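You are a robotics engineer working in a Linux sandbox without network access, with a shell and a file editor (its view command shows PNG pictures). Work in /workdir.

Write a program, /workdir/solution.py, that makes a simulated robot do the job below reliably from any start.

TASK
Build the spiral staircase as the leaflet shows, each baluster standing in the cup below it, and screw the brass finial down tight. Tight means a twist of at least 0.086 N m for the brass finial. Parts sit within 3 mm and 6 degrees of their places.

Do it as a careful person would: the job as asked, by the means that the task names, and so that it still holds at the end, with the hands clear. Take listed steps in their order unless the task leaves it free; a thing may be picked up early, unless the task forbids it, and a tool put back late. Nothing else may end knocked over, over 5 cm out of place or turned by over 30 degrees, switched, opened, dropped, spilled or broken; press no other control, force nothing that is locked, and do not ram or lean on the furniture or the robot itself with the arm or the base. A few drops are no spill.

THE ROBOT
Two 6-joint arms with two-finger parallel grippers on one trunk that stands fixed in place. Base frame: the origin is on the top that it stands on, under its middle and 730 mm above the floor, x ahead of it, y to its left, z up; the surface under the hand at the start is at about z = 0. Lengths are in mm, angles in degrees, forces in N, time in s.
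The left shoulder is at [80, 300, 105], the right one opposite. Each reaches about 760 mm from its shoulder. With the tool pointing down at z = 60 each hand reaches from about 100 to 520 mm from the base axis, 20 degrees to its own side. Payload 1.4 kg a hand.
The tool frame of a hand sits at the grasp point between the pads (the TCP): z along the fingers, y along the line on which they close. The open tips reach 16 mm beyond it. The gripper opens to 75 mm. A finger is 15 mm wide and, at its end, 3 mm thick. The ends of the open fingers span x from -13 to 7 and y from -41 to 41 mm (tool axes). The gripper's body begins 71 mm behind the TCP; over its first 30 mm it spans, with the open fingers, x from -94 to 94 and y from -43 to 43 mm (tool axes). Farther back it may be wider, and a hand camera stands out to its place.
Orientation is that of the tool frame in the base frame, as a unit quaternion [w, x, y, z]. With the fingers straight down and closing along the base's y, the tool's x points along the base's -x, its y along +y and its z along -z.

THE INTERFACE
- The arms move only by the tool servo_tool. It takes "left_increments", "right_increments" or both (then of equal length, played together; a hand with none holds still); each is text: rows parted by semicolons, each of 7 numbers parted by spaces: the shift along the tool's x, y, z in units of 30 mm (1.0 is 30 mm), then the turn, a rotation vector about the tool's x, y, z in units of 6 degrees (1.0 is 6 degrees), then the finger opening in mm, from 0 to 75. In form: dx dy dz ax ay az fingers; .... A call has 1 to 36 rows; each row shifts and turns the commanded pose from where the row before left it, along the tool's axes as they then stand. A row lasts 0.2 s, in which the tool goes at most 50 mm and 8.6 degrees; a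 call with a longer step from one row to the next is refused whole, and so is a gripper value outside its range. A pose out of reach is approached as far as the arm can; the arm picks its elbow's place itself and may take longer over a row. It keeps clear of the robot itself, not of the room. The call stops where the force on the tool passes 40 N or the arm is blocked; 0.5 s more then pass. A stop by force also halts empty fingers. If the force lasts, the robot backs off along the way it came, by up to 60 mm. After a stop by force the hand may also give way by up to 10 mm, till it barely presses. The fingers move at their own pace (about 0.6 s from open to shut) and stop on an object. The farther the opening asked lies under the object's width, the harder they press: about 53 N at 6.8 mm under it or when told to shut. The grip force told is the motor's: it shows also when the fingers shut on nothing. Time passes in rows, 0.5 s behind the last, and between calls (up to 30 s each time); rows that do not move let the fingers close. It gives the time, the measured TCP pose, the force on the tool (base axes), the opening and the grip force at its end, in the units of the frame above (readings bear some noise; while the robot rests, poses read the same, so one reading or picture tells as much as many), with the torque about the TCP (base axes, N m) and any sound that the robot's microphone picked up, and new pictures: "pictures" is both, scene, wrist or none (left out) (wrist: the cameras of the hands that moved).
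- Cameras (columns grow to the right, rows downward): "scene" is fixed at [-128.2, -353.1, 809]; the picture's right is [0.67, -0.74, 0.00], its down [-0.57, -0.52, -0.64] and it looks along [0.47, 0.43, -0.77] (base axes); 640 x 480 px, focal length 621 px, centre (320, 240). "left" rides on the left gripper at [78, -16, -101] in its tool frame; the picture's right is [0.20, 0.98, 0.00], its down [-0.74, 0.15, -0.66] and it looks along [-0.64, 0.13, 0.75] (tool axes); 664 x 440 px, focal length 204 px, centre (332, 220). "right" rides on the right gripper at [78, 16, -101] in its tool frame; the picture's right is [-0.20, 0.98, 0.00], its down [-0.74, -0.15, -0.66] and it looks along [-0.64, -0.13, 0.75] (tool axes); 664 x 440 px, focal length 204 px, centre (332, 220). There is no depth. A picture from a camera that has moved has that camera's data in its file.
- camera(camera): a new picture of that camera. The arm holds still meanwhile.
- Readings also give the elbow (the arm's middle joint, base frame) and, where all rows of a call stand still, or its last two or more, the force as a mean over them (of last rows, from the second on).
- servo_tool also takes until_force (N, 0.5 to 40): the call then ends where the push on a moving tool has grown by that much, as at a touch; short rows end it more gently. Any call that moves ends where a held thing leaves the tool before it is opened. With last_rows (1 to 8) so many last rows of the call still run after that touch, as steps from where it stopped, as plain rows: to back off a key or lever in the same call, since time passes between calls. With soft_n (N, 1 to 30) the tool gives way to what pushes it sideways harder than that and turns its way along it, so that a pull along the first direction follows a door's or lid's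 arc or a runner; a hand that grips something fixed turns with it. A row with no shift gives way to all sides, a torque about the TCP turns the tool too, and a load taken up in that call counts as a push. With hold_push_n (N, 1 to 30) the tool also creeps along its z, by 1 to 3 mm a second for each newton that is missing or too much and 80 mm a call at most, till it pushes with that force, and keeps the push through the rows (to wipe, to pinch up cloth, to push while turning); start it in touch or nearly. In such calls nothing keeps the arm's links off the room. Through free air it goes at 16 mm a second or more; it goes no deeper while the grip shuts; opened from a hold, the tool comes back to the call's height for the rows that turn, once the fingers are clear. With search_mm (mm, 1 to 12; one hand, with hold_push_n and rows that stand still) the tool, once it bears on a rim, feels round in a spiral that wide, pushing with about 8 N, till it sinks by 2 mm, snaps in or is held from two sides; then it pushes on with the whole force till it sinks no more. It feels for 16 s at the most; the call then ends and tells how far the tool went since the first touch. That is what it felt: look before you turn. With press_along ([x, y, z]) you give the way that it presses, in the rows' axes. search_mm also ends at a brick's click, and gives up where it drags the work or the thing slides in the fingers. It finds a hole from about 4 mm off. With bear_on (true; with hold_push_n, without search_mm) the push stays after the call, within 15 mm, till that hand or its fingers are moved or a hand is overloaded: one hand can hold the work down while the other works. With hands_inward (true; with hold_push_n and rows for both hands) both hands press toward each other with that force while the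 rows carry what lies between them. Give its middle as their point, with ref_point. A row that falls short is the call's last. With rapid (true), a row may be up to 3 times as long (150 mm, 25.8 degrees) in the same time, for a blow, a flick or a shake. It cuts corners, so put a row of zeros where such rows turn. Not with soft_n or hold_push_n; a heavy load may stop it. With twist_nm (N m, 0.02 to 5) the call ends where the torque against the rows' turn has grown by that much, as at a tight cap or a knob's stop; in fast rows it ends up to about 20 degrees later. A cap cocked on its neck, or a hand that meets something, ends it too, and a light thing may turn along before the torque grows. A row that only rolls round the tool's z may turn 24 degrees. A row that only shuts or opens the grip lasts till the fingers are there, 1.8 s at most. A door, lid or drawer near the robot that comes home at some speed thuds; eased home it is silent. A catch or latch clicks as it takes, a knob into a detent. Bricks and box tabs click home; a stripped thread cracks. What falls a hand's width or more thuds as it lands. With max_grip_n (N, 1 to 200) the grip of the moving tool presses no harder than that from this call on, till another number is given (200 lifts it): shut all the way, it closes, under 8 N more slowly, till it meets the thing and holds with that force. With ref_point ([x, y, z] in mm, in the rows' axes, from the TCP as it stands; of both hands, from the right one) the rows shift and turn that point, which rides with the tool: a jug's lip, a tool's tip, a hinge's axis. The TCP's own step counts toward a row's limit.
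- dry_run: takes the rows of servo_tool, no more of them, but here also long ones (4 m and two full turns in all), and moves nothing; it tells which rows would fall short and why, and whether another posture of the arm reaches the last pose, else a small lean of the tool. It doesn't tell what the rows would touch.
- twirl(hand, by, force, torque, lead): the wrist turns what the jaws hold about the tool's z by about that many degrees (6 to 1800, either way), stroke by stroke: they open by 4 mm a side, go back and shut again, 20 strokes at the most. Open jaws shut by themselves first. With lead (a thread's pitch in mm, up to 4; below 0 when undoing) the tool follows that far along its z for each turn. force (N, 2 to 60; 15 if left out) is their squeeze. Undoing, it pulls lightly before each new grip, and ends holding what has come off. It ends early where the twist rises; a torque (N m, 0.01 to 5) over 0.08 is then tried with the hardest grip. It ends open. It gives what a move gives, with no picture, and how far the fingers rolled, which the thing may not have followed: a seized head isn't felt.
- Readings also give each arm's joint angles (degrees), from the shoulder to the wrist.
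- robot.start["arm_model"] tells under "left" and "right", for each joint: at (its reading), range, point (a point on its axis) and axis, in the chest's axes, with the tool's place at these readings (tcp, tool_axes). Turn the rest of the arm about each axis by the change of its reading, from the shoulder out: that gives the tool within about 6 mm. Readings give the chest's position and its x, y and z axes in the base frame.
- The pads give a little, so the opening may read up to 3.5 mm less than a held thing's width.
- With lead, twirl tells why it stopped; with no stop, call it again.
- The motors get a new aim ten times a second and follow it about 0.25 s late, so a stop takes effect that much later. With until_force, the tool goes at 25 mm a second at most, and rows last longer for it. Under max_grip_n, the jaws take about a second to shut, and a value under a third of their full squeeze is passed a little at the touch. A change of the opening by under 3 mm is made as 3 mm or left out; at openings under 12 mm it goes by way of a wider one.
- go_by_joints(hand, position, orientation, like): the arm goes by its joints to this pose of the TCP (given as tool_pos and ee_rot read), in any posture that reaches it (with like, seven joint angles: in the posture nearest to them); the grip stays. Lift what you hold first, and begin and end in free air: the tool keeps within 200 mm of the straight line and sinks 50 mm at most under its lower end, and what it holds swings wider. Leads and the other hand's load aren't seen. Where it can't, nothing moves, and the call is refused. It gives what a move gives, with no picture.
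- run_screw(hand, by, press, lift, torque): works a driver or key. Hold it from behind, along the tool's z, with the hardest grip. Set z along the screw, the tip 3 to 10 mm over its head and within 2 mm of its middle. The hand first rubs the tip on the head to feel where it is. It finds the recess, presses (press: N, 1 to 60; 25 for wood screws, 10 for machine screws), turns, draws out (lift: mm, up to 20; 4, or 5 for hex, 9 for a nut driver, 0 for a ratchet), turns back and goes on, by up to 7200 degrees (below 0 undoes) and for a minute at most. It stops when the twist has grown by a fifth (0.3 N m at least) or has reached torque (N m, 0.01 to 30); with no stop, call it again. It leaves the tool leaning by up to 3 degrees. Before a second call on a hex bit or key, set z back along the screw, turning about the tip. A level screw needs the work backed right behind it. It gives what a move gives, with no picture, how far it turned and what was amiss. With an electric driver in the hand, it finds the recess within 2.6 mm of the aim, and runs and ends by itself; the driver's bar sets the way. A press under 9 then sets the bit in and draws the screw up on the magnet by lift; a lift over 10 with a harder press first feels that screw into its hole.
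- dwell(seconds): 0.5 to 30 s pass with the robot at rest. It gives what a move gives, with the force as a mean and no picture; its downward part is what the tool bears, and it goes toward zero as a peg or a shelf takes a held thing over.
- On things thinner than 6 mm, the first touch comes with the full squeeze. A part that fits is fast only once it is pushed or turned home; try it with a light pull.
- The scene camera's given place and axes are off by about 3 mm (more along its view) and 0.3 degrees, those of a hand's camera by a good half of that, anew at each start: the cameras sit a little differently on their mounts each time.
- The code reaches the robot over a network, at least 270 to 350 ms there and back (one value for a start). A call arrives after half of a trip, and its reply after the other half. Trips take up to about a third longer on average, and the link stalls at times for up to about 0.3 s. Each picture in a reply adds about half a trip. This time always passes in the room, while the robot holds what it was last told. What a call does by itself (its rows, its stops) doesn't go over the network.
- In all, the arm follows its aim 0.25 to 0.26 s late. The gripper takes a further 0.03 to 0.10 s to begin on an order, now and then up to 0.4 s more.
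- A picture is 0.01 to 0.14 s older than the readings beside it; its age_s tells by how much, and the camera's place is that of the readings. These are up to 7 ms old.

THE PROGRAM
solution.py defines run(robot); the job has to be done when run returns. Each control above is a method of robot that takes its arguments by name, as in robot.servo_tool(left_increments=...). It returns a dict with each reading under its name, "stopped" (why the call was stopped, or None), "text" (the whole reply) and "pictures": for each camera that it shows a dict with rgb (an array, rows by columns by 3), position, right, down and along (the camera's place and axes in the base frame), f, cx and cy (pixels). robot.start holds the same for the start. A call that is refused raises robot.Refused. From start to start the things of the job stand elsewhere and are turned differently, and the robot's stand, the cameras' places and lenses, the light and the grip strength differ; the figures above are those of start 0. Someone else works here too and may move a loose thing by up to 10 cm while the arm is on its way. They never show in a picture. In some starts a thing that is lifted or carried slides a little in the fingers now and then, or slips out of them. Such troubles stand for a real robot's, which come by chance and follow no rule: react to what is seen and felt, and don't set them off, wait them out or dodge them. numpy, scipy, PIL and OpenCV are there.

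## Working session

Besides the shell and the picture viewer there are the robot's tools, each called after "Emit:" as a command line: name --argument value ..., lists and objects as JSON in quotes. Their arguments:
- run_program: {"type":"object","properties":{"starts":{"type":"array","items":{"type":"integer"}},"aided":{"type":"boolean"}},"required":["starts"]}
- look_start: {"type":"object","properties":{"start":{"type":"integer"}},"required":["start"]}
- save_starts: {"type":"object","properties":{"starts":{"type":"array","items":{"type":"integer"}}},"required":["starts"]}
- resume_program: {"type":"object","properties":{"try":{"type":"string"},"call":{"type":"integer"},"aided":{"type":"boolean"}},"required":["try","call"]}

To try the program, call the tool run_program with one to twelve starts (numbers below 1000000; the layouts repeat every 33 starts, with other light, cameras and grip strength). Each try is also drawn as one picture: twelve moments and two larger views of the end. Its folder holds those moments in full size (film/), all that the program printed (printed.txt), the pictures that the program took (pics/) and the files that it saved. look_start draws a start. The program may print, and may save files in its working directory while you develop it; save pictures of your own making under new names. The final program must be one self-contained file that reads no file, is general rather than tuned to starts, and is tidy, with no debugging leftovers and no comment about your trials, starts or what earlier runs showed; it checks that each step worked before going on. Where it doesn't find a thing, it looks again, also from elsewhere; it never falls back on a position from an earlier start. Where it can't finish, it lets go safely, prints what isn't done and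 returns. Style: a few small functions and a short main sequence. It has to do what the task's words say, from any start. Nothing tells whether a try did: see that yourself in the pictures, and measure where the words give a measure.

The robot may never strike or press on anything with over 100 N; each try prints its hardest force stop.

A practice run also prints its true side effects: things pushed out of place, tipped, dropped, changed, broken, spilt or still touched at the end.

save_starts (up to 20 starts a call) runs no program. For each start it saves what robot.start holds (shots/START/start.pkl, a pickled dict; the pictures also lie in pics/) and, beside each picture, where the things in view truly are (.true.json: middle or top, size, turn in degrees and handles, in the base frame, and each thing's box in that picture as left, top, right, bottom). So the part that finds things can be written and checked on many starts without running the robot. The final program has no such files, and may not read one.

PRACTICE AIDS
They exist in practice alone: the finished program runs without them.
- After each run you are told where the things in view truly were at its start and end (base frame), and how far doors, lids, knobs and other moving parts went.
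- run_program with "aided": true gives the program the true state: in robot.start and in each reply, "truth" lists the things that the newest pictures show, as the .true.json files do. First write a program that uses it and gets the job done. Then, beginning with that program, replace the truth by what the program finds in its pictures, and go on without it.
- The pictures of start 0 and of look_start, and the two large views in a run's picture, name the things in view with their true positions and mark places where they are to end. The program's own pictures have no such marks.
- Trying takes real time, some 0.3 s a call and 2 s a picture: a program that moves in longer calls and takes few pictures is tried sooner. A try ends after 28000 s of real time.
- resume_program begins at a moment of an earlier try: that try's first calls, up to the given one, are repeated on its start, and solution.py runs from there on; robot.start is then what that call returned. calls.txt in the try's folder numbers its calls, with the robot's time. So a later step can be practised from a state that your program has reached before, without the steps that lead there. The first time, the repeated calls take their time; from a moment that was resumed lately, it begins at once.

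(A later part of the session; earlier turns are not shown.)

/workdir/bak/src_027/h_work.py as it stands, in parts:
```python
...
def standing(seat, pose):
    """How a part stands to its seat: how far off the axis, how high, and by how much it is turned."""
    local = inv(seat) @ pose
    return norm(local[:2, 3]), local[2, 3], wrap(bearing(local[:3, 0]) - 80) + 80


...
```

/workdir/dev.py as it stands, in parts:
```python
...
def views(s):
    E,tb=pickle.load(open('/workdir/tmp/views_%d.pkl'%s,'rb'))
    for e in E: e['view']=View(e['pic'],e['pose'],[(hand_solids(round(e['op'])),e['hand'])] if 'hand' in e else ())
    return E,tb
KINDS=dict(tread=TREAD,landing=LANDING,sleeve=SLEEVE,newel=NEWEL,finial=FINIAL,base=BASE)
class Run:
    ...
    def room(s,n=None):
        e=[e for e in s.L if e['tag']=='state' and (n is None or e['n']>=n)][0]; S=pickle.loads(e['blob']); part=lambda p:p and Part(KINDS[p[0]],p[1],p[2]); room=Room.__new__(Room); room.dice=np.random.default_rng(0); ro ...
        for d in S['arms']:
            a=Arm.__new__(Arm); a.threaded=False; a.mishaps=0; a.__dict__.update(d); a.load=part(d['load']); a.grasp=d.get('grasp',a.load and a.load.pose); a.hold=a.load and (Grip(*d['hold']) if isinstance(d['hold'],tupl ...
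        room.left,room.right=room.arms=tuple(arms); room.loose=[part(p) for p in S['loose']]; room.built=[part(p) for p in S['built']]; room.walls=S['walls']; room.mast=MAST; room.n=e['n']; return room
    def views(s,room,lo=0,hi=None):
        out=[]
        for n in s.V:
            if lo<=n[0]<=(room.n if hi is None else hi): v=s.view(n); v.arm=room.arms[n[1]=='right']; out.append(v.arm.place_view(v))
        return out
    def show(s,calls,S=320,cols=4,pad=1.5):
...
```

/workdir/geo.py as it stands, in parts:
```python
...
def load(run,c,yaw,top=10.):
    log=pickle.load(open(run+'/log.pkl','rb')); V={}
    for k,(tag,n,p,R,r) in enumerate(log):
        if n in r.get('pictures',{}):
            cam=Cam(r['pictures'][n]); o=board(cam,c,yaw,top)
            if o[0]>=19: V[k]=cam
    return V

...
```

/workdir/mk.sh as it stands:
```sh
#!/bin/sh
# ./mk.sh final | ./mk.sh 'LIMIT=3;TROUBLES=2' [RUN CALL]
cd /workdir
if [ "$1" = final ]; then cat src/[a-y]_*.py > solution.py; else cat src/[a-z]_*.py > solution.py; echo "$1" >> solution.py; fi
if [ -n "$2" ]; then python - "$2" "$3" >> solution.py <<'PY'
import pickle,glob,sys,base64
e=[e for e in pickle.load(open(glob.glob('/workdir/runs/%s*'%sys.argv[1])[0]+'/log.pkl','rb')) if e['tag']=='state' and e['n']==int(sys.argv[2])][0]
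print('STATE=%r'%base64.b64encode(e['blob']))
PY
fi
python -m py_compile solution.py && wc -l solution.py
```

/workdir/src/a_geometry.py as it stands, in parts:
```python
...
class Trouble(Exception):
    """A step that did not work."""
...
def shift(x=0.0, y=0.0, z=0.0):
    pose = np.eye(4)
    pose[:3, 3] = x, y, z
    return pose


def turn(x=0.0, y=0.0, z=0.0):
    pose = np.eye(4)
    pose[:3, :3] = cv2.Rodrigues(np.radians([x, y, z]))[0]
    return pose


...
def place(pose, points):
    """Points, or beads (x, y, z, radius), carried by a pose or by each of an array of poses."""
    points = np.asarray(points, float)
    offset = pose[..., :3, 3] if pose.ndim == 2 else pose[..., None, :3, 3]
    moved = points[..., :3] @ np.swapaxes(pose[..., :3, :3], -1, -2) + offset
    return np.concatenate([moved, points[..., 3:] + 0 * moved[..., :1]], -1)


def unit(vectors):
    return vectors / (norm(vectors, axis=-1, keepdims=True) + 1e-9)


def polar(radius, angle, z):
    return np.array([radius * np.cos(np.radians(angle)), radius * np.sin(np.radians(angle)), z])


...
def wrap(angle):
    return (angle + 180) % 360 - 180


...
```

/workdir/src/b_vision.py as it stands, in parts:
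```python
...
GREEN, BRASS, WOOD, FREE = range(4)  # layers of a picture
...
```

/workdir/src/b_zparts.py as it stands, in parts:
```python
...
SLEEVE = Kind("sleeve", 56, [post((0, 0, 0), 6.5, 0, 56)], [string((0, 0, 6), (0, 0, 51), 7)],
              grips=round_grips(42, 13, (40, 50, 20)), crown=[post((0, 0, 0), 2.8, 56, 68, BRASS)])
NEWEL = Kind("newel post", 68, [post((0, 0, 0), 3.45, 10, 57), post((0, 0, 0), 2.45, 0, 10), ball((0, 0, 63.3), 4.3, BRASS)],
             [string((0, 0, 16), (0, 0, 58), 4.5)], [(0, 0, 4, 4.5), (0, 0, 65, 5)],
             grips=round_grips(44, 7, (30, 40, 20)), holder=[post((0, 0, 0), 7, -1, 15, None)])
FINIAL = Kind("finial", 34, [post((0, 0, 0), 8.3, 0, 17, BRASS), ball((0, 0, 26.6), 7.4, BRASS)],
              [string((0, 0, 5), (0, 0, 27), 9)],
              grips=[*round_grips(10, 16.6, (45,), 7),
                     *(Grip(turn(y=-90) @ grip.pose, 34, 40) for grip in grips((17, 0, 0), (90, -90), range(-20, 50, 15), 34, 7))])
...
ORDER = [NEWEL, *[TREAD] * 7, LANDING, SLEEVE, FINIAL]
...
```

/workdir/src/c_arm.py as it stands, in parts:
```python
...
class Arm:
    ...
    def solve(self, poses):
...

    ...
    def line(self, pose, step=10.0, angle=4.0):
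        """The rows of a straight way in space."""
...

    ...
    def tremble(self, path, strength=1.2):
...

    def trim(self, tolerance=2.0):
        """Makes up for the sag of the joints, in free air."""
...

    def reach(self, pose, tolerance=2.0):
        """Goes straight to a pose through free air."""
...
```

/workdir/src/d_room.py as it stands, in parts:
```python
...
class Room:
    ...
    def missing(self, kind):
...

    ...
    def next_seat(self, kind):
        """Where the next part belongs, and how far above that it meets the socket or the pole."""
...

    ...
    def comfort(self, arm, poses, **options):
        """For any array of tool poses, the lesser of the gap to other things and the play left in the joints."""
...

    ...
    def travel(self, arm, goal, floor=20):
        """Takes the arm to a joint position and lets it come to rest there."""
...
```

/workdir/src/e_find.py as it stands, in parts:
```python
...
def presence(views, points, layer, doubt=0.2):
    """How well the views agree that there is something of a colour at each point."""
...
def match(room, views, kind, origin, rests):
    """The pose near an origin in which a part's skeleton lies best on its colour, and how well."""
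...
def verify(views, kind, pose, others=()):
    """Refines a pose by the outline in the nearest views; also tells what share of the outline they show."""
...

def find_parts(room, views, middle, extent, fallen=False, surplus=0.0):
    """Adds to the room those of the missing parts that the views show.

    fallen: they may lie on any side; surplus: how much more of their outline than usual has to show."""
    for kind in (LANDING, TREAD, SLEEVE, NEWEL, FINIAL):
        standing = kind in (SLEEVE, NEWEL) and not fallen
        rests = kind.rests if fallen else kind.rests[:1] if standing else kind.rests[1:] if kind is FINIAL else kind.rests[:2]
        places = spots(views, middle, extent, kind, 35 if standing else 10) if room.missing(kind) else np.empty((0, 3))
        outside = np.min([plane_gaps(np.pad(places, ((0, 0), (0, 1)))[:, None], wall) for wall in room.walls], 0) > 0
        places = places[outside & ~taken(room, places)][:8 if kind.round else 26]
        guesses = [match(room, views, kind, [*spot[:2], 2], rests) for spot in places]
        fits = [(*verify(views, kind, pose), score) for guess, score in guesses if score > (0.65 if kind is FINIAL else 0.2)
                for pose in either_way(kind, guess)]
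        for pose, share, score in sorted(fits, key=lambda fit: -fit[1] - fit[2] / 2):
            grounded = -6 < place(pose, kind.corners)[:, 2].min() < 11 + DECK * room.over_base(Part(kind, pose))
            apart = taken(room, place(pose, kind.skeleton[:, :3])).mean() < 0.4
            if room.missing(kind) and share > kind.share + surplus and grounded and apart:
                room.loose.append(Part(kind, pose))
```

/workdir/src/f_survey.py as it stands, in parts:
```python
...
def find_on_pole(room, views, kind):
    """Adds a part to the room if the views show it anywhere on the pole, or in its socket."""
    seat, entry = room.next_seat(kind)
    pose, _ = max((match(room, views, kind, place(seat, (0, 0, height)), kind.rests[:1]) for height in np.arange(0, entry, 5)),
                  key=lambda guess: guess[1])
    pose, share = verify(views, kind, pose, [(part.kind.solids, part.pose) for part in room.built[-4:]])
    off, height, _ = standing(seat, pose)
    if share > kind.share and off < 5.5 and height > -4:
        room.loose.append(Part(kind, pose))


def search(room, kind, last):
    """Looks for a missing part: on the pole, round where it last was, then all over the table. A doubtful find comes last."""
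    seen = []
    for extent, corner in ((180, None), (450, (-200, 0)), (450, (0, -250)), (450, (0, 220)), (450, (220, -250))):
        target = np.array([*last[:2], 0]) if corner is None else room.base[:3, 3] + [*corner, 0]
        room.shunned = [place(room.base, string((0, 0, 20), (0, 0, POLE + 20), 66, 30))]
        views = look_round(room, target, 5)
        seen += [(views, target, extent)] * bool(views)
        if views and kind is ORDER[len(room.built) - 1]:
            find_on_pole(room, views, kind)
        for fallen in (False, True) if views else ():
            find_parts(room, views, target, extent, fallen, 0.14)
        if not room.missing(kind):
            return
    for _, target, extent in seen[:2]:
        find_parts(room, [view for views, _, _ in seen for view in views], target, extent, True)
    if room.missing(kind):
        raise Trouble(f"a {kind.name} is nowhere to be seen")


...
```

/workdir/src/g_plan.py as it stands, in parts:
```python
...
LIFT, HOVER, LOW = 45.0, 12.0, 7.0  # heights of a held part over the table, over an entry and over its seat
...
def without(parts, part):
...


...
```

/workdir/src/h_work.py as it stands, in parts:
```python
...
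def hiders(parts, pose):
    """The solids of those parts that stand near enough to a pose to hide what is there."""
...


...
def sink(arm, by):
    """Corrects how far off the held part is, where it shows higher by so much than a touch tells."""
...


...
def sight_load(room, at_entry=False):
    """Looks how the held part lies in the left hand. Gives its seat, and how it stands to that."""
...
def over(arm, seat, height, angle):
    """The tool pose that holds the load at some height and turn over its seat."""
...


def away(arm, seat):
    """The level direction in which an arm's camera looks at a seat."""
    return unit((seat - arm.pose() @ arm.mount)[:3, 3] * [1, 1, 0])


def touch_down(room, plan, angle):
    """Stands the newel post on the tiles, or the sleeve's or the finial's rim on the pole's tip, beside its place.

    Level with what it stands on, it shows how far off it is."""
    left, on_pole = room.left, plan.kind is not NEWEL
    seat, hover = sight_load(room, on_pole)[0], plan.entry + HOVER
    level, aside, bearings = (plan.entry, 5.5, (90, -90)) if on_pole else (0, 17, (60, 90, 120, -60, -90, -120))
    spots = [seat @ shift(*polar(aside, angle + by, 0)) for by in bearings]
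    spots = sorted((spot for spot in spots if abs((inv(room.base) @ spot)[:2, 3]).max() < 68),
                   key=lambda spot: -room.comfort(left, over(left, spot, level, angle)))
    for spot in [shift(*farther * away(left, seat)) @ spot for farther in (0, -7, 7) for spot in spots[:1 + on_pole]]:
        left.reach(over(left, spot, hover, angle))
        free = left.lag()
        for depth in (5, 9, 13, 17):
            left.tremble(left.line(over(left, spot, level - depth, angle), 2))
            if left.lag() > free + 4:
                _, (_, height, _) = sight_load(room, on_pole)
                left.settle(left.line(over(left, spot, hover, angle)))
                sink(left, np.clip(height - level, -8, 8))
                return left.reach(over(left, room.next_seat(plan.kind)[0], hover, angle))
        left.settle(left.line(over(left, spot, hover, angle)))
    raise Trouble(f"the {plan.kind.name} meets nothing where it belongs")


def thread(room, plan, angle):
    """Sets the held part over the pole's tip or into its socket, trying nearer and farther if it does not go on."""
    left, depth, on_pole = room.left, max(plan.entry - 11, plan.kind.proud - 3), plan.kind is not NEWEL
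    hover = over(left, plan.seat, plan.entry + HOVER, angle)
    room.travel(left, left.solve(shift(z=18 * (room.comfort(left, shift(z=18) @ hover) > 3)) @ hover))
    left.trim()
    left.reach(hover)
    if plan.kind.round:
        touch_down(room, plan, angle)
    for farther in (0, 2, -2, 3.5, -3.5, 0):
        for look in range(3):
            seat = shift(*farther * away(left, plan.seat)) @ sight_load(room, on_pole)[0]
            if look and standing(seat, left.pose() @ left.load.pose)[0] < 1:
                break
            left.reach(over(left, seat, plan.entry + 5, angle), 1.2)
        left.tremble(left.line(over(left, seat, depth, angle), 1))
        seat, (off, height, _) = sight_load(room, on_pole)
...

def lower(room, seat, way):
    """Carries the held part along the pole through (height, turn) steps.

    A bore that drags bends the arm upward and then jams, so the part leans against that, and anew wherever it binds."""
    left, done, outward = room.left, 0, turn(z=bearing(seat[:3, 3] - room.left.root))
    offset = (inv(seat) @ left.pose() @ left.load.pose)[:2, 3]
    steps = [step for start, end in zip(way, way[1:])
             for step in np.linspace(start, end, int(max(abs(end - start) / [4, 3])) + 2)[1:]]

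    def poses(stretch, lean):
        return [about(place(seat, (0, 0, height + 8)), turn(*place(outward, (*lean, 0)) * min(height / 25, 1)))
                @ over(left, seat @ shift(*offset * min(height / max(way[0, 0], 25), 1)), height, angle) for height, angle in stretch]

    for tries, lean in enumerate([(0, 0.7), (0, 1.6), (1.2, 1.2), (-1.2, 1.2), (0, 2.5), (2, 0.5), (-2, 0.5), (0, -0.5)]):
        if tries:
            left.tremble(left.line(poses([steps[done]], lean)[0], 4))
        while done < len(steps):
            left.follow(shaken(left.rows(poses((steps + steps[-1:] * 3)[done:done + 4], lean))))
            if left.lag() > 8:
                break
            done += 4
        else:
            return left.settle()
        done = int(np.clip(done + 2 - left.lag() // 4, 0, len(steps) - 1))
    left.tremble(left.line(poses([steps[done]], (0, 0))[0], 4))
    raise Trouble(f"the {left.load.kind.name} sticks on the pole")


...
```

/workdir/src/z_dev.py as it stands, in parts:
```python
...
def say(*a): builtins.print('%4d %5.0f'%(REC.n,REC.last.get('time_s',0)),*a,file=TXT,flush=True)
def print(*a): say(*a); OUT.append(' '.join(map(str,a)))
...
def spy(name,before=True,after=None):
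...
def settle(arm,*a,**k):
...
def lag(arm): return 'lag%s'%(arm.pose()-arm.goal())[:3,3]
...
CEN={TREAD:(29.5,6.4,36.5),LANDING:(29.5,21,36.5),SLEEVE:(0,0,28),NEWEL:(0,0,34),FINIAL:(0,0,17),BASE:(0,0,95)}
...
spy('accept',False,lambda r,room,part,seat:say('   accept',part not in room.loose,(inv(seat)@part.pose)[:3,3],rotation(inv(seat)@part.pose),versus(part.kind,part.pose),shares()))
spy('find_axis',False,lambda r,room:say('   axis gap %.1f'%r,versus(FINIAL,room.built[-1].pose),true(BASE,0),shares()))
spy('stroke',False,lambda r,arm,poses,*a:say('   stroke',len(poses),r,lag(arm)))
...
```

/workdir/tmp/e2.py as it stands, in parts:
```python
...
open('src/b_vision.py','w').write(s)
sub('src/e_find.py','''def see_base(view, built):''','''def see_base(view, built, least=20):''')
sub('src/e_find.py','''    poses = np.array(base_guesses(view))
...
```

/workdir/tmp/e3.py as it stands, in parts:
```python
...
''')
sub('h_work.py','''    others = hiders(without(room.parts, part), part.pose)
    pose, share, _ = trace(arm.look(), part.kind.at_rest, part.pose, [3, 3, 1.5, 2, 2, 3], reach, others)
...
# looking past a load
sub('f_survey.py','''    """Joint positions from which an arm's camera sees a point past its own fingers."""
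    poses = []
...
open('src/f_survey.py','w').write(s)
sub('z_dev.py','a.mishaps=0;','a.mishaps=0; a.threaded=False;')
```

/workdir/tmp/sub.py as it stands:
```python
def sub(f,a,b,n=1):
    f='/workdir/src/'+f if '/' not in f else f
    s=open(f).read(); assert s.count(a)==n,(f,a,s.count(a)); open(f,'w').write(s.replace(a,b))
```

```bash
cd /workdir && cat > tmp/e1.py <<'E'
exec(open('/workdir/tmp/sub.py').read())
s=open('/workdir/src/h_work.py').read()
a=s[s.index('def away('):s.index('def lower(')]
b='''def touch_down(room, plan, angle):
    """Stands the newel post on the tiles beside its socket. Level with them, it shows how far off it is."""
    left, seat, hover = room.left, sight_load(room)[0], plan.entry + HOVER
    spots = [seat @ shift(*polar(17, angle + by, 0)) for by in (60, 90, 120, -60, -90, -120)]
    spot = max((spot for spot in spots if abs((inv(room.base) @ spot)[:2, 3]).max() < 68),
               key=lambda spot: room.comfort(left, over(left, spot, 0, angle)))
    left.reach(over(left, spot, hover, angle))
    free = left.lag()
    for depth in (5, 9, 13, 17):
        left.tremble(left.line(over(left, spot, -depth, angle), 2))
        if left.lag() > free + 4:
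            _, (_, height, _) = sight_load(room)
            sink(left, np.clip(height, -8, 8))
            break
    left.settle(left.line(over(left, spot, hover, angle)))
    left.reach(over(left, room.next_seat(NEWEL)[0], hover, angle))


def carries_pole(room, aside):
    """Tells by small moves to both sides whether the held part is on the pole, and not just before or behind it."""
    left, goal, offsets = room.left, room.left.goal(), []
    for by in (3, -3):
        left.settle(left.line(shift(*by * aside) @ goal))
        seat, _ = sight_load(room, True)
        offsets.append(aside @ (left.pose() @ left.load.pose - seat)[:3, 3])
    left.settle(left.line(goal))
    return offsets[0] - offsets[1] < 3.5


def comes_off(arm, height):
    """Lifts the held part by so much, unless a light pull tells that it is fast."""
    goal = arm.goal()
    arm.tremble(arm.line(shift(z=10) @ goal, 2))
    free = arm.lag() > -6
    arm.settle(arm.line(shift(z=height * free) @ goal))
    return free


def thread(room, plan, angle):
    """Sets the held part over the pole's tip or into its socket, trying nearer and farther if it does not go on."""
    left, depth, on_pole = room.left, max(plan.entry - 11, plan.kind.proud - 3), plan.kind is not NEWEL
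    hover, slim = over(left, plan.seat, plan.entry + HOVER, angle), plan.kind in (SLEEVE, FINIAL)
    room.travel(left, left.solve(shift(z=18 * (room.comfort(left, shift(z=18) @ hover) > 3)) @ hover))
    left.trim()
    left.reach(hover)
    if not on_pole:
        touch_down(room, plan, angle)
    away = unit((plan.seat - left.pose() @ left.mount)[:3, 3] * [1, 1, 0])
    for farther in (1, 3, -1, 5, -3, 7, -5) if slim else (0, 2, -2, 3.5, -3.5, 0):
        for look in range(3):
            seat = shift(*farther * away) @ sight_load(room, on_pole)[0]
            if look and standing(seat, left.pose() @ left.load.pose)[0] < 1:
                break
            left.reach(over(left, seat, plan.entry + 5, angle), 1.2)
        left.tremble(left.line(over(left, seat, depth, angle), 1))
        _, (off, height, _) = sight_load(room, on_pole)
        is_on = -4 < height < depth + 5 and (carries_pole(room, place(turn(z=90), away)) if slim else off < 6)
        if is_on or not comes_off(left, plan.entry + 8 - depth):
            left.threaded, left.mishaps = True, 0
            return depth
    raise Trouble(f"the {plan.kind.name} does not go on")


'''
sub('h_work.py',a,b)
sub('e_find.py','fallen=False, surplus=0.0):','fallen=False, strict=False):')
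sub('e_find.py','surplus: how much more of their outline than usual has to show.','strict: they have to show beyond doubt.')
sub('e_find.py','''            if room.missing(kind) and share > kind.share + surplus and grounded and apart:''','''            plain = share > kind.share and (not strict or (score if kind.round else share) > 0.74)
            if room.missing(kind) and plain and grounded and apart:''')
sub('f_survey.py','extent, fallen, 0.14)','extent, fallen, strict=True)')
sub('z_dev.py',"spy('find_axis',False,lambda r,room:","spy('carries_pole',False,lambda r,*a:say('   carries',r))\nspy('comes_off',False,lambda r,arm,*a:r or say('   FAST'))\nspy('find_axis',False,lambda r,room:")
E
python tmp/e1.py; export OMP_NUM_THREADS=1; cat > tmp/s54.py <<'E'
import sys; A=sys.argv[1:]; sys.argv=sys.argv[:1]
exec(open('tmp/plan.py').read())
import re
NM={v:k for k,v in KINDS.items()}
for run in A:
    R=Run(run); lines=open(R.dir+'/log.txt').read().split('\n'); cur=None
    for l in lines:
        m=re.match(r'\s*(\d+)\s+\d+ search\s+(\w+)( post)? \[(.*)\]',l)
        if m: cur=[int(m[1]),KINDS[m[2]],0,int(m[1])]
        m=re.match(r'\s*(\d+)\s+\d+\s+found; missing',l)
        if m and cur and int(m[1])>cur[3]:
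            n=int(m[1]); s0=max(e['n'] for e in R.L if e['tag']=='state' and e['n']<=cur[0]); room=R.room(s0)
            room.loose=[p for p in room.loose if not p.lost]; V=R.views(room,cur[3]+1,n); kind=cur[1]; cur[3]=n
            if not V or kind is not ORDER[len(room.built)-1]: continue
            T=[t for v in V for t in R.V[v.n]['truth'] if NM[kind] in t['name']]
            seat, entry = room.next_seat(kind)
            pose, sc = max((match(room, V, kind, place(seat, (0, 0, height)), kind.rests[:1]) for height in np.arange(0, entry, 5)),key=lambda guess: guess[1])
            pose, share = verify(V, kind, pose, [(part.kind.solids, part.pose) for part in room.built[-4:]])
            off, height, _ = standing(seat, pose); c=place(pose,CEN[[k for k in CEN if NM[kind] in k][0]][1]); d=min([norm(c-t['centre']) for t in T] or [999])
            if share>.5 or d<20: print(run,n,NM[kind],'d%.0f share %.2f score %.2f off %.1f h %.1f'%(d,share,sc,off,height),flush=True)
E
(timeout 400 python tmp/s54.py 042_start30 041_start0 041_start1 > tmp/o1.txt 2>&1 &) ; timeout 400 python tmp/s54.py 042_start0 042_start17 041_start32 040_start0 041_start6 > tmp/o2.txt 2>&1; sleep 10; cat tmp/o1.txt tmp/o2.txt | cut -c1-100
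```

```text
042_start30 806 sleeve d223 share 0.61 score 0.50 off 11.9 h 3.3
042_start30 833 sleeve d218 share 0.54 score 0.46 off 8.7 h -4.1
042_start30 929 sleeve d217 share 0.66 score 0.61 off 5.4 h -3.3
042_start30 984 sleeve d221 share 0.62 score 0.37 off 4.9 h -2.9
042_start30 1090 sleeve d214 share 0.72 score 0.73 off 5.7 h -8.3
041_start0 499 tread d1 share 0.37 score 0.35 off 2.9 h -13.4
041_start0 781 sleeve d150 share 0.51 score 0.35 off 9.5 h -1.6
041_start0 838 sleeve d152 share 0.54 score 0.47 off 8.9 h -0.7
041_start0 911 sleeve d147 share 0.81 score 0.50 off 6.0 h -1.6
041_start1 758 landing d6 share 0.94 score 0.70 off 2.0 h 1.2
042_start0 692 sleeve d210 share 0.72 score 0.62 off 8.5 h 0.5
042_start0 793 sleeve d211 share 0.75 score 0.52 off 8.6 h -3.5
042_start0 911 sleeve d215 share 0.68 score 0.41 off 4.9 h 7.3
041_start32 435 tread d13 share 0.00 score 0.32 off 10.3 h -0.6
041_start32 541 tread d8 share 0.86 score 0.43 off 0.2 h -0.1
041_start32 591 tread d4 share 0.87 score 0.50 off 0.8 h 0.4
041_start32 641 tread d6 share 0.88 score 0.46 off 1.1 h -0.1
041_start32 673 tread d8 share 0.93 score 0.51 off 1.3 h -1.7
041_start32 710 tread d8 share 0.94 score 0.46 off 1.5 h -0.4
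041_start32 736 tread d7 share 0.86 score 0.69 off 2.2 h -2.9
041_start6 463 tread d22 share 0.90 score 0.45 off 9.8 h 1.0
```

```bash
cd /workdir && cat > tmp/e1.py <<'E'
exec(open('/workdir/tmp/sub.py').read())
sub('f_survey.py','''    pose, _ = max((match(room, views, kind, place(seat, (0, 0, height)), kind.rests[:1]) for height in np.arange(0, entry, 5)),
                  key=lambda guess: guess[1])
''','''    guesses = [match(room, views, kind, place(seat, (0, 0, height)), kind.rests[:1]) for height in np.arange(0, entry, 5)]
    pose, score = max(guesses, key=lambda guess: guess[1])
''')
sub('f_survey.py','if share > kind.share and off < 5.5 and height > -4:','if share > kind.share and score > 0.65 * kind.round and off < 5.5 and height > -4:')
E
python tmp/e1.py; cp -r src bak/src_043; ./mk.sh 'LIMIT=11;TROUBLES=3' 042_start30 740; python -m pyflakes solution.py 2>/dev/null | head
```

```text
2108 solution.py
```

Emit:
resume_program --try "042_start30" --call 740 --aided true

```text
start 30: the program ran to its end; ended at 2248 s after 76 calls; force stops 0; side effects: none; picture: runs/043_start30/film.png
truly, at the start (base frame, mm): tiled stair base middle [348.0, 243.0, 109.0], turned -87.0 degrees; stair tread middle [296.0, 72.0, 41.0], turned 106.0 degrees; stair tread middle [270.0, -29.0, 42.0], turned -90.0 degrees; stair tread middle [120.0, 194.0, 35.0], turned 6.0 degrees; stair tread middle [362.0, -29.0, 42.0], turned -90.0 degrees; stair tread middle [454.0, 68.0, 42.0], turned -90.0 degrees; stair tread middle [551.0, -86.0, 35.0], turned 92.0 degrees; stair tread middle [152.0, 413.0, 35.0], turned -26.0 degrees; stair landing middle [312.0, 416.0, 38.0], turned 68.0 degrees; pole sleeve middle [242.0, 220.0, 33.0], turned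 -90.0 degrees; brass finial middle [184.0, 290.0, 9.0], turned -71.0 degrees; glazed side panel middle [433.0, -194.0, 45.0], turned -90.0 degrees; glazed side panel middle [471.0, -194.0, 45.0], turned -90.0 degrees; crested ridge middle [445.0, -390.0, 21.0], turned -90.0 degrees; cactus house footing middle [320.0, -390.0, 56.0], turned -90.0 degrees; glazed roof panel middle [352.0, -182.0, 9.0], turned -90.0 degrees
truly, at the end (base frame, mm): tiled stair base middle [349.0, 243.0, 109.0], turned -87.0 degrees; stair tread middle [380.0, 243.0, 134.0], turned -12.0 degrees; stair tread middle [375.0, 227.0, 117.0], turned -42.0 degrees; stair tread middle [376.0, 258.0, 152.0], turned 18.0 degrees; stair landing middle [353.0, 280.0, 169.0], turned 48.0 degrees; pole sleeve middle [349.0, 243.0, 179.0], turned -110.0 degrees; brass finial middle [349.0, 243.0, 229.0], turned -150.0 degrees; cactus house footing middle [320.0, -390.0, 56.0], turned -90.0 degrees; blue cactus planter middle [243.0, -531.0, 17.0], turned -87.0 degrees; potting bench middle [312.0, -575.0, 22.0], turned -90.0 degrees; glazed roof panel middle [260.0, -182.0, 9.0], turned -90.0 degrees; crested ridge middle [445.0, -390.0, 21.0], turned -90.0 degrees; door gable middle [435.0, -554.0, 74.0], turned 0.0 degrees; glazed roof panel middle [352.0, -182.0, 9.0], turned -90.0 degrees; glazed side panel middle [433.0, -194.0, 45.0], turned -90.0 degrees; staircase leaflet middle [620.0, 217.0, 133.0], turned -94.0 degrees
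built 11 real 344 troubles 0 []
```

```bash
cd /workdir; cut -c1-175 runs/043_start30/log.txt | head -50
```

```text
 740  2036 STEP 10 sleeve cpu 2 mem 102
 740  2036 take  left sleeve@[241. 230.   5.] ~0/50 False
 744  2046    refit True sleeve [241.1 231.1  33.1] y15 T[242 220  33] y-90 t0 lag[-1.5 -0.3 -1.3] Ls0.85
 746  2051    refit True sleeve [240.8 229.7  33.4] y15 T[242 220  33] y-90 t0 lag[0.1 0.1 0.6] Ls0.86
 752  2070    took hand[-0.4  0.5  0.4][-0.2  0.6  0. ] w11.2 Ls0.68
 752  2070 STEP 10 sleeve cpu 3 mem 112
 752  2070 thread   -75.0
 757  2086    sight [-0.5 -0.5 81.7] a-74.9 hand[-0.4  0.6  0.4][-0.3  1.7  0. ] w11.2 lag[-0.3 -0.2  0.3] Ls0.95 Lr0.93 base [348.8 249.9] T[349 243 109] y-87 t0
 759  2090    sight [-0.2 -0.7 72. ] a-75.0 hand[-0.4  0.6  0.5][-0.4  1.7 -0. ] w11.2 lag[0.1 0.1 0.3] Ls0.96 Lr0.88 base [348.8 249.9] T[349 243 109] y-87 t0
 761  2098    sight [ 0.3 -1.1 57.5] a-74.9 hand[-0.4  0.6  0.3][-0.6  1.7  0. ] w11.2 lag[ 0.2 -0.4  0.6] Ls0.96 Lr0.98 base [348.8 249.9] T[349 243 109] y-87 t0
 763  2102    sight [ 1.1 -1.3 55.4] a-75.2 hand[-0.4  0.6  0.4][-0.4  1.7  0. ] w11.2 lag[ 0.9 -2.  -1.5] Ls0.96 Lr1.00 base [348.8 249.9] T[349 243 109] y-87 t0
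 765  2106    sight [ 0.4 -0.8 57.3] a-74.6 hand[-0.4  0.6  0.4][-0.6  1.8  0. ] w11.2 lag[-0.5  2.3  0.4] Ls0.93 Lr0.98 base [348.8 249.9] T[349 243 109] y-87 t0
 766  2110    carries True
 766  2110 lower  [348.8 249.9 150. ] ..
 772  2123    lags 0 2 4 5 3 way [[57.0, -75.0], [7.0, -75.0]]
 772  2123 set_home  -75.0
 773  2123    sight [-0.  -0.1  8. ] a-74.7 hand[-3.5  0.1  1.3][-1.6  2.4  0.1] w11.2 lag[1.7 0.2 1.6] Ls0.96 Ll0.85 base [349.5 248.1] T[349 243 109] y-87 t0
 777  2135    accept True [-0.1 -0.1  0.3] [  0.8   0.4 -74.8] sleeve [348.2 249.6 179.3] y2 T[349 243 179] y-110 t0 Ls0.90 Ll0.90
 777  2135 STEP 11 finial cpu 5 mem 129
 779  2143 take  left finial@[179. 318.   9.] ~b0/60 False
 783  2154    refit True finial [184.3 303.7   8.3] y101 T[184 290   9] y-71 t93 lag[ 0.7  0.2 -0.4] Lf0.70 Lf0.38
 785  2158    refit True finial [184.1 303.8   8.4] y97 T[184 290   9] y-71 t93 lag[-0.2  1.  -1.4] Lf0.76 Lf0.29
 793  2185    took hand[2.4 0.1 1.2][-0.6 -0.1 -0. ] w17.1 Lf0.76
 793  2185 STEP 11 finial cpu 5 mem 129
 793  2185 thread   -90.0
 800  2207    sight [-1.8 -0.6 22.9] a-90.0 hand[2.3 0.4 1.2][-0.2 -0.2  0. ] w17.1 lag[ 0.5 -0.1 -1.1] Lf0.86 Ls0.80 base [349.7 247.9] T[349 243 109] y-87 t0
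 802  2211    sight [-1.4 -1.9 15.1] a-89.7 hand[2.3 0.5 1.1][ 0.1 -0.2  0.1] w17.1 lag[ 1.  -0.3  0. ] Lf0.89 Ls0.78 base [349.7 247.9] T[349 243 109] y-87 t0
 806  2222    sight [-0.5 -0.4 17.3] a-90.1 hand[2.3 0.5 1.1][ 0.1 -0.2  0.1] w17.1 lag[-0.4 -0.3  0.2] Lf0.84 Ls0.88 base [349.7 247.9] T[349 243 109] y-87 t0
 808  2229    sight [-0.6 -0.8  3.3] a-90.1 hand[2.4 0.1 0.5][-0.4 -0.3 -0. ] w17.1 lag[-0.3 -0.3  0.5] Lf0.74 Ls0.95 base [349.7 247.9] T[349 243 109] y-87 t0
 810  2234    sight [-0.6 -1.1  3.5] a-90.6 hand[2.4 0.2 0.7][-0.1 -0.3 -0. ] w17.1 lag[ 0.9 -2.3  0.3] Lf0.80 Ls0.95 base [349.7 247.9] T[349 243 109] y-87 t0
 812  2238    sight [-0.5 -0.8  4. ] a-89.6 hand[2.4 0.2 1.3][-0.1 -0.1 -0.1] w16.7 lag[-1.5  2.3  0.1] Lf0.75 Ls0.93 base [349.7 247.9] T[349 243 109] y-87 t0
 813  2242    carries True
 816  2248    accept True [0.2 0.  4.8] [ -1.1  -0.8 -90.6] finial [348.5 250.5 228.6] y17 T[349 243 229] y-150 t0 Lf0.82 Ls1.00
 816  2248 STEP 12 cpu 7 mem 129
```

```bash
cd /workdir && sed -n '334,350p' runs/042_start10/log.txt | cut -c1-170; for s in 12 15 32; do grep -B4 "STACK untwist" runs/042_start$s/log.txt | cut -c1-170; done; grep -h "STACK find_axis" runs/042_start*/log.txt | wc -l; for f in runs/04[12]_start*/log.txt; do grep "STACK" $f | tail -1 | cut -c30-170; done
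```

```text
 980  2857 STEP 12 cpu 138 mem 238
 984  2866    refit True landing [398.6 176.1 178.9] y4 T[395 177 180] y4 t6 lag[-0.7 -0.4 -1.2] Ll0.95
 986  2871    refit True landing [397.5 174.1 179.2] y3 T[395 177 180] y4 t6 lag[-0.5 -0.8 -2.3] Ll0.95
 988  2875    refit True landing [397.9 175.  179. ] y4 T[395 177 180] y4 t6 lag[-0.4 -0.  -2.1] Ll0.94
 995  2895    refit True landing [396.3 176.2 178.4] y7 T[393 178 180] y7 t6 lag[0.4 0.3 0.2] Ll0.95
 995  2895    STACK untwist [370.0, 159.0] -126.0 t57:-1/6 p57:-163/10 t73:-2/6 t89:-2/6 t106:-2/6 t124:-2/6 t142:-2/6 t161:-33/6 l180:-32/6 s185:116/6 f229:26/6
 995  2895 STEP 12 cpu 139 mem 238
 995  2895 tighten 
1002  2916    axis gap -1.0 finial [364.4 147.5 229.3] y69 T[363 149 229] y26 t6 T[370 159 116] y-126 t6 Lf0.63 Ls0.91 Lf0.80 Ls0.96
1002  2916    STACK find_axis [370.0, 159.0] -126.0 t57:-1/6 p57:-163/10 t73:-2/6 t89:-2/6 t106:-2/6 t124:-2/6 t142:-2/6 t161:-33/6 l180:-32/6 s185:116/6 f229:26/6
1005  2924   !! servo_tool stopped in row 3 (left hand): the torque grew by the amount asked; the commanded pose is n {}
1007  2927    stroke 20 True lag[-1.5  2.3  0.4]
1010  2933   !! servo_tool stopped in row 3 (left hand): the torque grew by the amount asked; the commanded pose is n {}
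1012  2936    stroke 20 True lag[-0.8  1.2  0.8]
1022  2968    axis gap -1.1 finial [364.5 147.1 229.3] y69 T[363 149 229] y22 t6 T[370 159 116] y-127 t6 Lf0.66 Ls0.92 Lf0.74 Ls1.00
1022  2968    STACK find_axis [370.0, 159.0] -127.0 t57:0/6 p57:-163/10 t73:-1/6 t89:-1/6 t106:-1/6 t124:-1/6 t142:-1/6 t161:-32/6 l180:-31/6 s185:116/6 f229:22/6
1022  2968 The staircase is built and the finial is tight.
 947  2756 STEP 12 cpu 129 mem 240
 951  2767    refit True landing [445.8 113.  170. ] y-41 T[440 117 169] y-41 t0 lag[ 0.5  1.6 -0.9] Ll0.95
 954  2775    refit True landing [445.3 112.9 169.4] y-41 T[440 117 169] y-41 t0 lag[-0.1 -0.2 -1. ] Ll0.97
 961  2796    refit True landing [445.8 115.4 169.7] y-37 T[440 119 169] y-36 t0 lag[0.4 1.2 1.2] Ll0.94
 961  2796    STACK untwist [404.0, 120.0] -177.0 p48:-107/0 t51:1/0 t68:1/0 t84:2/0 t101:3/0 t118:4/0 t135:4/0 t152:5/0 l169:6/0 s178:-146/0 f223:140/0
 965  2770    refit True landing [420.4 165.2 167.4] y42 T[420 160 169] y42 t0 lag[-0.4  0.8 -1. ] Ll0.89
 967  2775    refit True landing [421.2 164.5 168.2] y42 T[420 160 169] y42 t0 lag[ 0.6  0.1 -3. ] Ll0.93
 970  2783    refit True landing [421.  163.7 167.8] y42 T[420 160 169] y42 t0 lag[ 0.2 -0.4 -0.3] Ll0.97
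 976  2800    refit True landing [419.  166.2 167.7] y45 T[417 160 169] y45 t0 lag[ 0.2  0.1 -0.8] Ll0.96
 976  2800    STACK untwist [412.0, 125.0] -93.0 p48:-110/0 t51:1/0 t68:1/0 t84:2/0 t101:2/0 t118:3/0 t135:3/0 t152:2/0 l169:3/0 s178:-110/0 f223:140/0
 884  2532    refit True landing [418.2 347.2 167.8] y38 T[408 350 169] y38 t0 lag[-0.6  0.4 -2. ] Ll0.84
 886  2537    refit True landing [418.6 348.1 168.4] y38 T[408 350 169] y38 t0 lag[-0.9  0.8 -0.9] Ll0.96
 888  2541    refit True landing [418.5 348.  168. ] y38 T[408 350 169] y38 t0 lag[-0.5 -0.1 -1.7] Ll0.97
 894  2558    refit True landing [416.5 348.4 167.7] y41 T[406 351 169] y42 t0 lag[-1.  -0.  -0.9] Ll0.94
 894  2558    STACK untwist [398.0, 316.0] -94.0 p48:-36/0 t51:-1/0 t67:-1/0 t84:0/0 t101:0/0 t118:0/0 t135:0/0 t152:0/0 l169:1/0 s178:-152/0 f223:99/0
88
 [376.0, 416.0] 90.0 p48:-70/0 t51:0/0 t67:0/0 t84:1/0 t101:2/0 t118:3/0 t135:2/0 t152:2/0 l169:2/0 s178:-76/0 f223:-54/0
 [359.0, 108.0] -84.0 p48:-134/0 t51:0/0 t68:1/0 t84:2/0 t101:2/0 t118:2/0 t135:2/0 t152:3/0 l169:3/0 s178:-146/0 f223:133/0
 [406.0, 138.0] 173.0 p48:-135/0 t51:0/0 t68:1/0 t84:2/0 t101:3/0 t118:2/0 t135:2/0 t152:2/0 l169:2/0 s178:-126/0 f223:129/0
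 [302.0, 112.0] -166.0 p48:-85/4 t51:0/0 t68:0/0 t84:0/0 t101:1/0 t118:1/0 t135:1/0 t152:1/0 l169:2/0 s178:-99/0 f223:10/0
 [357.0, 326.0] -86.0 p48:-161/0 t51:1/0 t68:1/0 t84:2/0 t101:1/0 t118:1/0 t135:1/0 t152:1/0 l169:1/0 s178:-149/0 f223:152/0
 [416.0, 141.0] 84.0 p48:-44/0 t51:1/0 t68:1/0 t84:2/0 t101:3/0 t118:3/0 t135:3/0 t152:3/0 l169:3/0 s178:-144/0 f223:91/0
 [376.0, 129.0] -88.0 p48:-123/0 t51:0/0 t68:1/0 t84:1/0 t101:2/0 t118:3/0 t135:3/0 t152:3/0 l169:3/0 s178:-138/0 f223:95/0
 [389.0, 118.0] -100.0 p48:-11/0 t51:0/0 t68:1/0 t84:2/0 t101:3/0 t118:4/0 t135:3/0 t152:3/0 l169:4/0 s178:-120/0 f223:118/0
 [364.0, 139.0] -90.0 p48:6/0 t51:1/0 t68:1/0 t84:1/0 t101:2/0 t118:3/0 t135:3/0 t152:3/0 l169:3/0 s178:-103/0 f223:-28/0
 [373.0, 125.0] -83.0 p48:-130/0 t51:0/0 t68:1/0 t84:1/0 t101:2/0 t118:3/0 t135:3/0 t152:4/0 l169:4/0 s178:137/180 f223:107/0
 [370.0, 159.0] -127.0 t57:0/6 p57:-163/10 t73:-1/6 t89:-1/6 t106:-1/6 t124:-1/6 t142:-1/6 t161:-32/6 l180:-31/6 s185:116/6 f229:22/6
 [404.0, 120.0] -177.0 p48:-107/0 t51:1/0 t68:1/0 t84:2/0 t101:3/0 t118:4/0 t135:4/0 t152:4/0 l169:5/0 s178:-148/0 f223:114/0
 [382.0, 108.0] -91.0 p48:-125/0 t51:0/0 t67:1/0 t84:2/0 t101:2/0 t118:3/0 t135:3/0 t152:3/0 l169:3/0 s178:-102/0 f223:82/0
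 [412.0, 125.0] -93.0 p48:-110/0 t51:1/0 t68:1/0 t101:2/0 t118:3/0 t135:3/0 t152:3/0 l169:3/0 s178:-110/0 f223:135/0
 [388.0, 121.0] -85.0 p48:-131/0 t51:0/0 t68:1/0 t84:2/0 t101:3/0 t118:3/0 t135:3/0 t152:3/0 l169:3/0 s178:-142/0 f223:120/0
 [364.0, 165.0] -89.0 p48:-128/0 t51:0/0 t68:1/0 t84:2/0 t101:3/0 t118:4/0 t135:3/0 t152:3/0 l169:4/0 s178:-143/0 f223:145/0
 [401.0, 125.0] -6.0 p48:-141/0 t51:0/0 t68:1/0 t84:2/0 t101:3/0 t118:3/0 t135:3/0 t152:2/0 l169:3/0 s178:-88/0 f223:40/0
 [386.0, 532.0] -70.0 p48:-161/0 t51:0/0 t68:0/0 t84:1/0 t101:2/0 t118:2/0 t135:2/0 t152:2/0 l169:2/0 s178:-12/0 f223:161/0
 [398.0, 316.0] -94.0 p48:-36/0 t51:-1/0 t67:-1/0 t84:0/0 t101:0/0 t118:0/0 t135:0/0 t152:0/0 l169:1/0 s178:-153/0 f223:95/0
 [386.0, 129.0] -76.0 p48:-103/0 t51:0/0 t68:0/0 t84:1/0 t101:2/0 t118:3/0 t135:3/0 t152:3/0 l169:3/0 s178:-139/0 f223:120/0
```

```bash
cd /workdir && cat > tmp/s55.py <<'E'
import sys; A=sys.argv[1:]; sys.argv=sys.argv[:1]
exec(open('tmp/plan.py').read())
for run,lo,hi in (('042_start10',760,765),('042_start10',947,955),('042_start30',788,806),('042_start30',815,833),('042_start30',910,929),('042_start0',675,692),('042_start0',776,793),('042_start17',712,735),('041_start27',649,666),('041_start1',920,938)):
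    R=Run(run); room=R.room(hi); V=R.views(room,lo,hi); out=[]
    for part in room.built[1:10]:
        pose,sh=verify(V,part.kind,part.pose,hiders(without(room.built,part),part.pose)); off,h,a=standing(part.pose,pose)
        pr=presence(V,place(part.pose,part.kind.skeleton[:,:3]),GREEN).mean()
        out.append('%.2f/%.0f/%.0f'%(sh,wrap(a),pr*100))
    print(run[4:],len(V),*out,flush=True)
E
export OMP_NUM_THREADS=1; timeout 500 python tmp/s55.py 2>&1 | cut -c1-170
```

```text
start10 1 0.00/0/73 0.00/0/61 0.00/0/68 0.00/0/78 0.00/0/72 0.00/0/63 0.00/0/61 0.00/0/57 0.00/0/43
start10 2 0.97/0/82 0.85/-0/76 0.91/-1/73 0.94/-2/75 0.95/-2/75 0.97/-3/55 0.99/-3/64 1.00/-4/43 0.96/-4/58
start30 5 0.93/-1/89 0.93/-0/72 0.98/-0/75 0.95/1/69 0.98/1/69 0.98/1/56 0.97/0/52 0.99/-0/42 0.94/-0/65
start30 5 0.99/0/88 0.96/-0/67 0.98/0/71 0.97/1/67 0.99/1/67 0.96/0/62 0.89/0/54 1.00/-0/43 0.90/0/59
start30 5 0.98/1/88 0.97/0/69 0.98/0/69 1.00/1/63 0.97/1/67 0.81/0/66 0.80/0/48 0.82/-0/59 0.97/-0/51
start0 5 1.00/-0/84 0.91/0/77 0.99/0/69 0.98/1/60 0.99/1/56 0.96/0/51 0.91/0/51 1.00/-0/40 0.98/1/49
start0 5 0.90/1/82 0.92/0/80 0.98/0/70 0.98/1/56 0.97/1/50 0.85/1/60 0.94/1/54 0.94/0/48 0.95/1/48
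start17 7 0.94/-0/86 0.92/-0/62 0.99/1/64 0.96/1/58 0.98/1/49 0.93/1/53 0.97/1/49 0.00/0/32 0.95/1/42
start27 5 0.95/-0/85 0.93/-0/65 0.98/0/80 0.97/0/75 0.83/-0/65 0.95/-0/59 0.98/0/58 0.98/-1/54 0.92/-1/47
start1 6 0.70/0/62 0.90/-0/61 0.96/1/55 0.97/1/64 0.96/1/52 0.98/2/60 0.96/1/66 0.96/0/66 0.99/1/52
```

```bash
cd /workdir; python - <<'E'
import glob,re
for f in sorted(glob.glob('runs/04[012]_start*/log.txt')+glob.glob('runs/037_start*/log.txt')):
    S=[l for l in open(f) if 'STACK' in l]; k=next((i for i,l in enumerate(S) if 'untwist' in l),None)
    if k is None: continue
    g=lambda l:' '.join(re.findall(r'[tl]\d+:(-?\d+)/',l))
    print(f[5:8]+f[14:16],'| first',g(S[0]).ljust(24),'| before',g(S[k-1]).ljust(24),'| end',g(S[-1]))
E
```

```text
03712 | first 0 1 2 2 1 1 1 1          | before 0 0 1 1 2 1 1 0          | end 0 0 1 2 3 3 4 4
03713 | first 0 1 1 1 1 1 0 0          | before 0 0 1 2 2 1 1 0          | end 1 1 2 3 3 2 3 3
03715 | first 1 1 2 2 2 2 2            | before 1 1 2 2 2 1 1            | end 1 1 3 3 3 3 3
03716 | first 0 1 1 1 1 1 1 1          | before 0 1 2 2 3 2 2 1          | end 0 1 2 3 4 3 3 4
03717 | first 0 1 2 1 1 1 1 1          | before 0 1 1 2 2 2 1 1          | end 0 1 1 2 2 2 2 3
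03719 | first 0 1 1 2 1 1 1 1          | before 0 1 1 2 2 1 1 0          | end 0 1 1 2 2 2 2 2
03720 | first 0 1 2 2 2 1 1 1          | before 0 1 1 2 2 2 1 1          | end 0 1 1 2 3 3 4 4
04011 | first -1 -1 -1 -1 -1 -1 -1 -1  | before -1 0 0 0 1 0 0 0         | end 0 0 1 2 2 2 2 3
04014 | first -1 -1 0 -1 -1 -1 -1 -1   | before 0 0 1 1 2 1 1 0          | end 0 1 1 2 3 3 2 2
0402/ | first 1 2 2 2 1 1 1 1          | before 1 1 2 2 2 1 1 0          | end 1 1 2 2 2 1 1 2
04021 | first 0 1 2 2 2 1 1 1          | before 1 1 2 2 1 1 0 0          | end 1 1 2 2 2 2 2 3
0404/ | first 0 0 1 1 0 0 0 0          | before 0 1 2 2 3 2 2 1          | end 0 1 2 3 3 3 4 4
0405/ | first 0 1 1 1 1 1 1 1          | before 1 1 2 2 2 2 1 1          | end 1 1 2 3 3 4 4 4
0407/ | first 1 1 2 2 2 1 1 1          | before 1 1 2 3 3 3 2 1          | end 0 0 1 2 3 3 3 3
0409/ | first 1 1 2 2 2 1 1 1          | before 1 1 2 2 3 2 2 1          | end 1 1 2 3 4 3 3 4
0411/ | first 0 1 1 1 1 1 0 1          | before 0 0 1 2 2 2 1 0          | end 0 0 1 2 3 2 2 2
04122 | first 0 1 1 1 0 0 0 0          | before 0 1 2 2 1 1 0 0          | end 0 1 2 2 2 2 3 3
04123 | first 0 1 1 1 1 1 1 0          | before -1 0 1 1 1 0 0 -1        | end 0 1 2 3 2 2 2 2
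04126 | first 0 1 1 1 1 1 0 0          | before -1 0 0 1 1 0 0 -1        | end 0 0 0 1 1 1 1 2
04127 | first 0 0 0 0 0 0 -1 -1        | before 1 1 1 1 0 0 -1 -1        | end 1 1 2 1 1 1 1 1
04128 | first 0 1 1 1 1 1 1 2          | before 0 1 1 2 3 2 1 1          | end 1 1 2 3 3 3 3 3
04129 | first 0 1 1 1 1 1 0 0          | before 0 1 1 2 3 2 2 1          | end 0 1 1 2 3 3 3 3
04131 | first 1 1 1 1 1 0 0 0          | before 0 1 1 2 3 2 1 1          | end 0 1 2 3 4 3 3 4
0416/ | first -1 0 1 1 0 0 0 0         | before 1 1 1 2 2 1 1 0          | end 1 1 1 2 3 3 3 3
0420/ | first 0 1 1 1 1 1 1 1          | before 0 0 1 2 2 2 1 1          | end 0 1 1 2 3 3 4 4
04210 | first 0 0 -1 0 -1 -1 -1 -31    | before -1 -2 -2 -3 -3 -4 -35 -35 | end 0 -1 -1 -1 -1 -1 -32 -31
04212 | first 1 1 2 2 2 2 2 2          | before 1 1 2 3 3 3 2 1          | end 1 1 2 3 4 4 4 5
04213 | first 0 0 0 0 0 0 -1 -1        | before 0 1 1 2 2 2 1 1          | end 0 1 2 2 3 3 3 3
04215 | first 1 1 2 2 2 1 1            | before 1 1 1 1 1 1 0            | end 1 1 2 3 3 3 3
04216 | first 1 1 2 2 1 1 1 1          | before 0 1 1 2 3 2 1 1          | end 0 1 2 3 3 3 3 3
04217 | first 0 1 2 2 2 1 1 1          | before 0 1 1 2 3 2 1 1          | end 0 1 2 3 4 3 3 4
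04218 | first 0 0 0 0 0 0 -1 0         | before 0 1 2 2 3 2 2 1          | end 0 1 2 3 3 3 2 3
0423/ | first 1 2 2 2 2 2 1 1          | before 1 1 1 1 1 1 0 0          | end 0 0 1 2 2 2 2 2
04232 | first 0 0 1 1 1 1 1 1          | before 0 0 0 0 0 -1 -1 -2       | end -1 -1 0 0 0 0 0 1
0428/ | first 1 1 2 1 1 1 1 1          | before 0 1 1 2 3 2 1 1          | end 0 0 1 2 3 3 3 3
```

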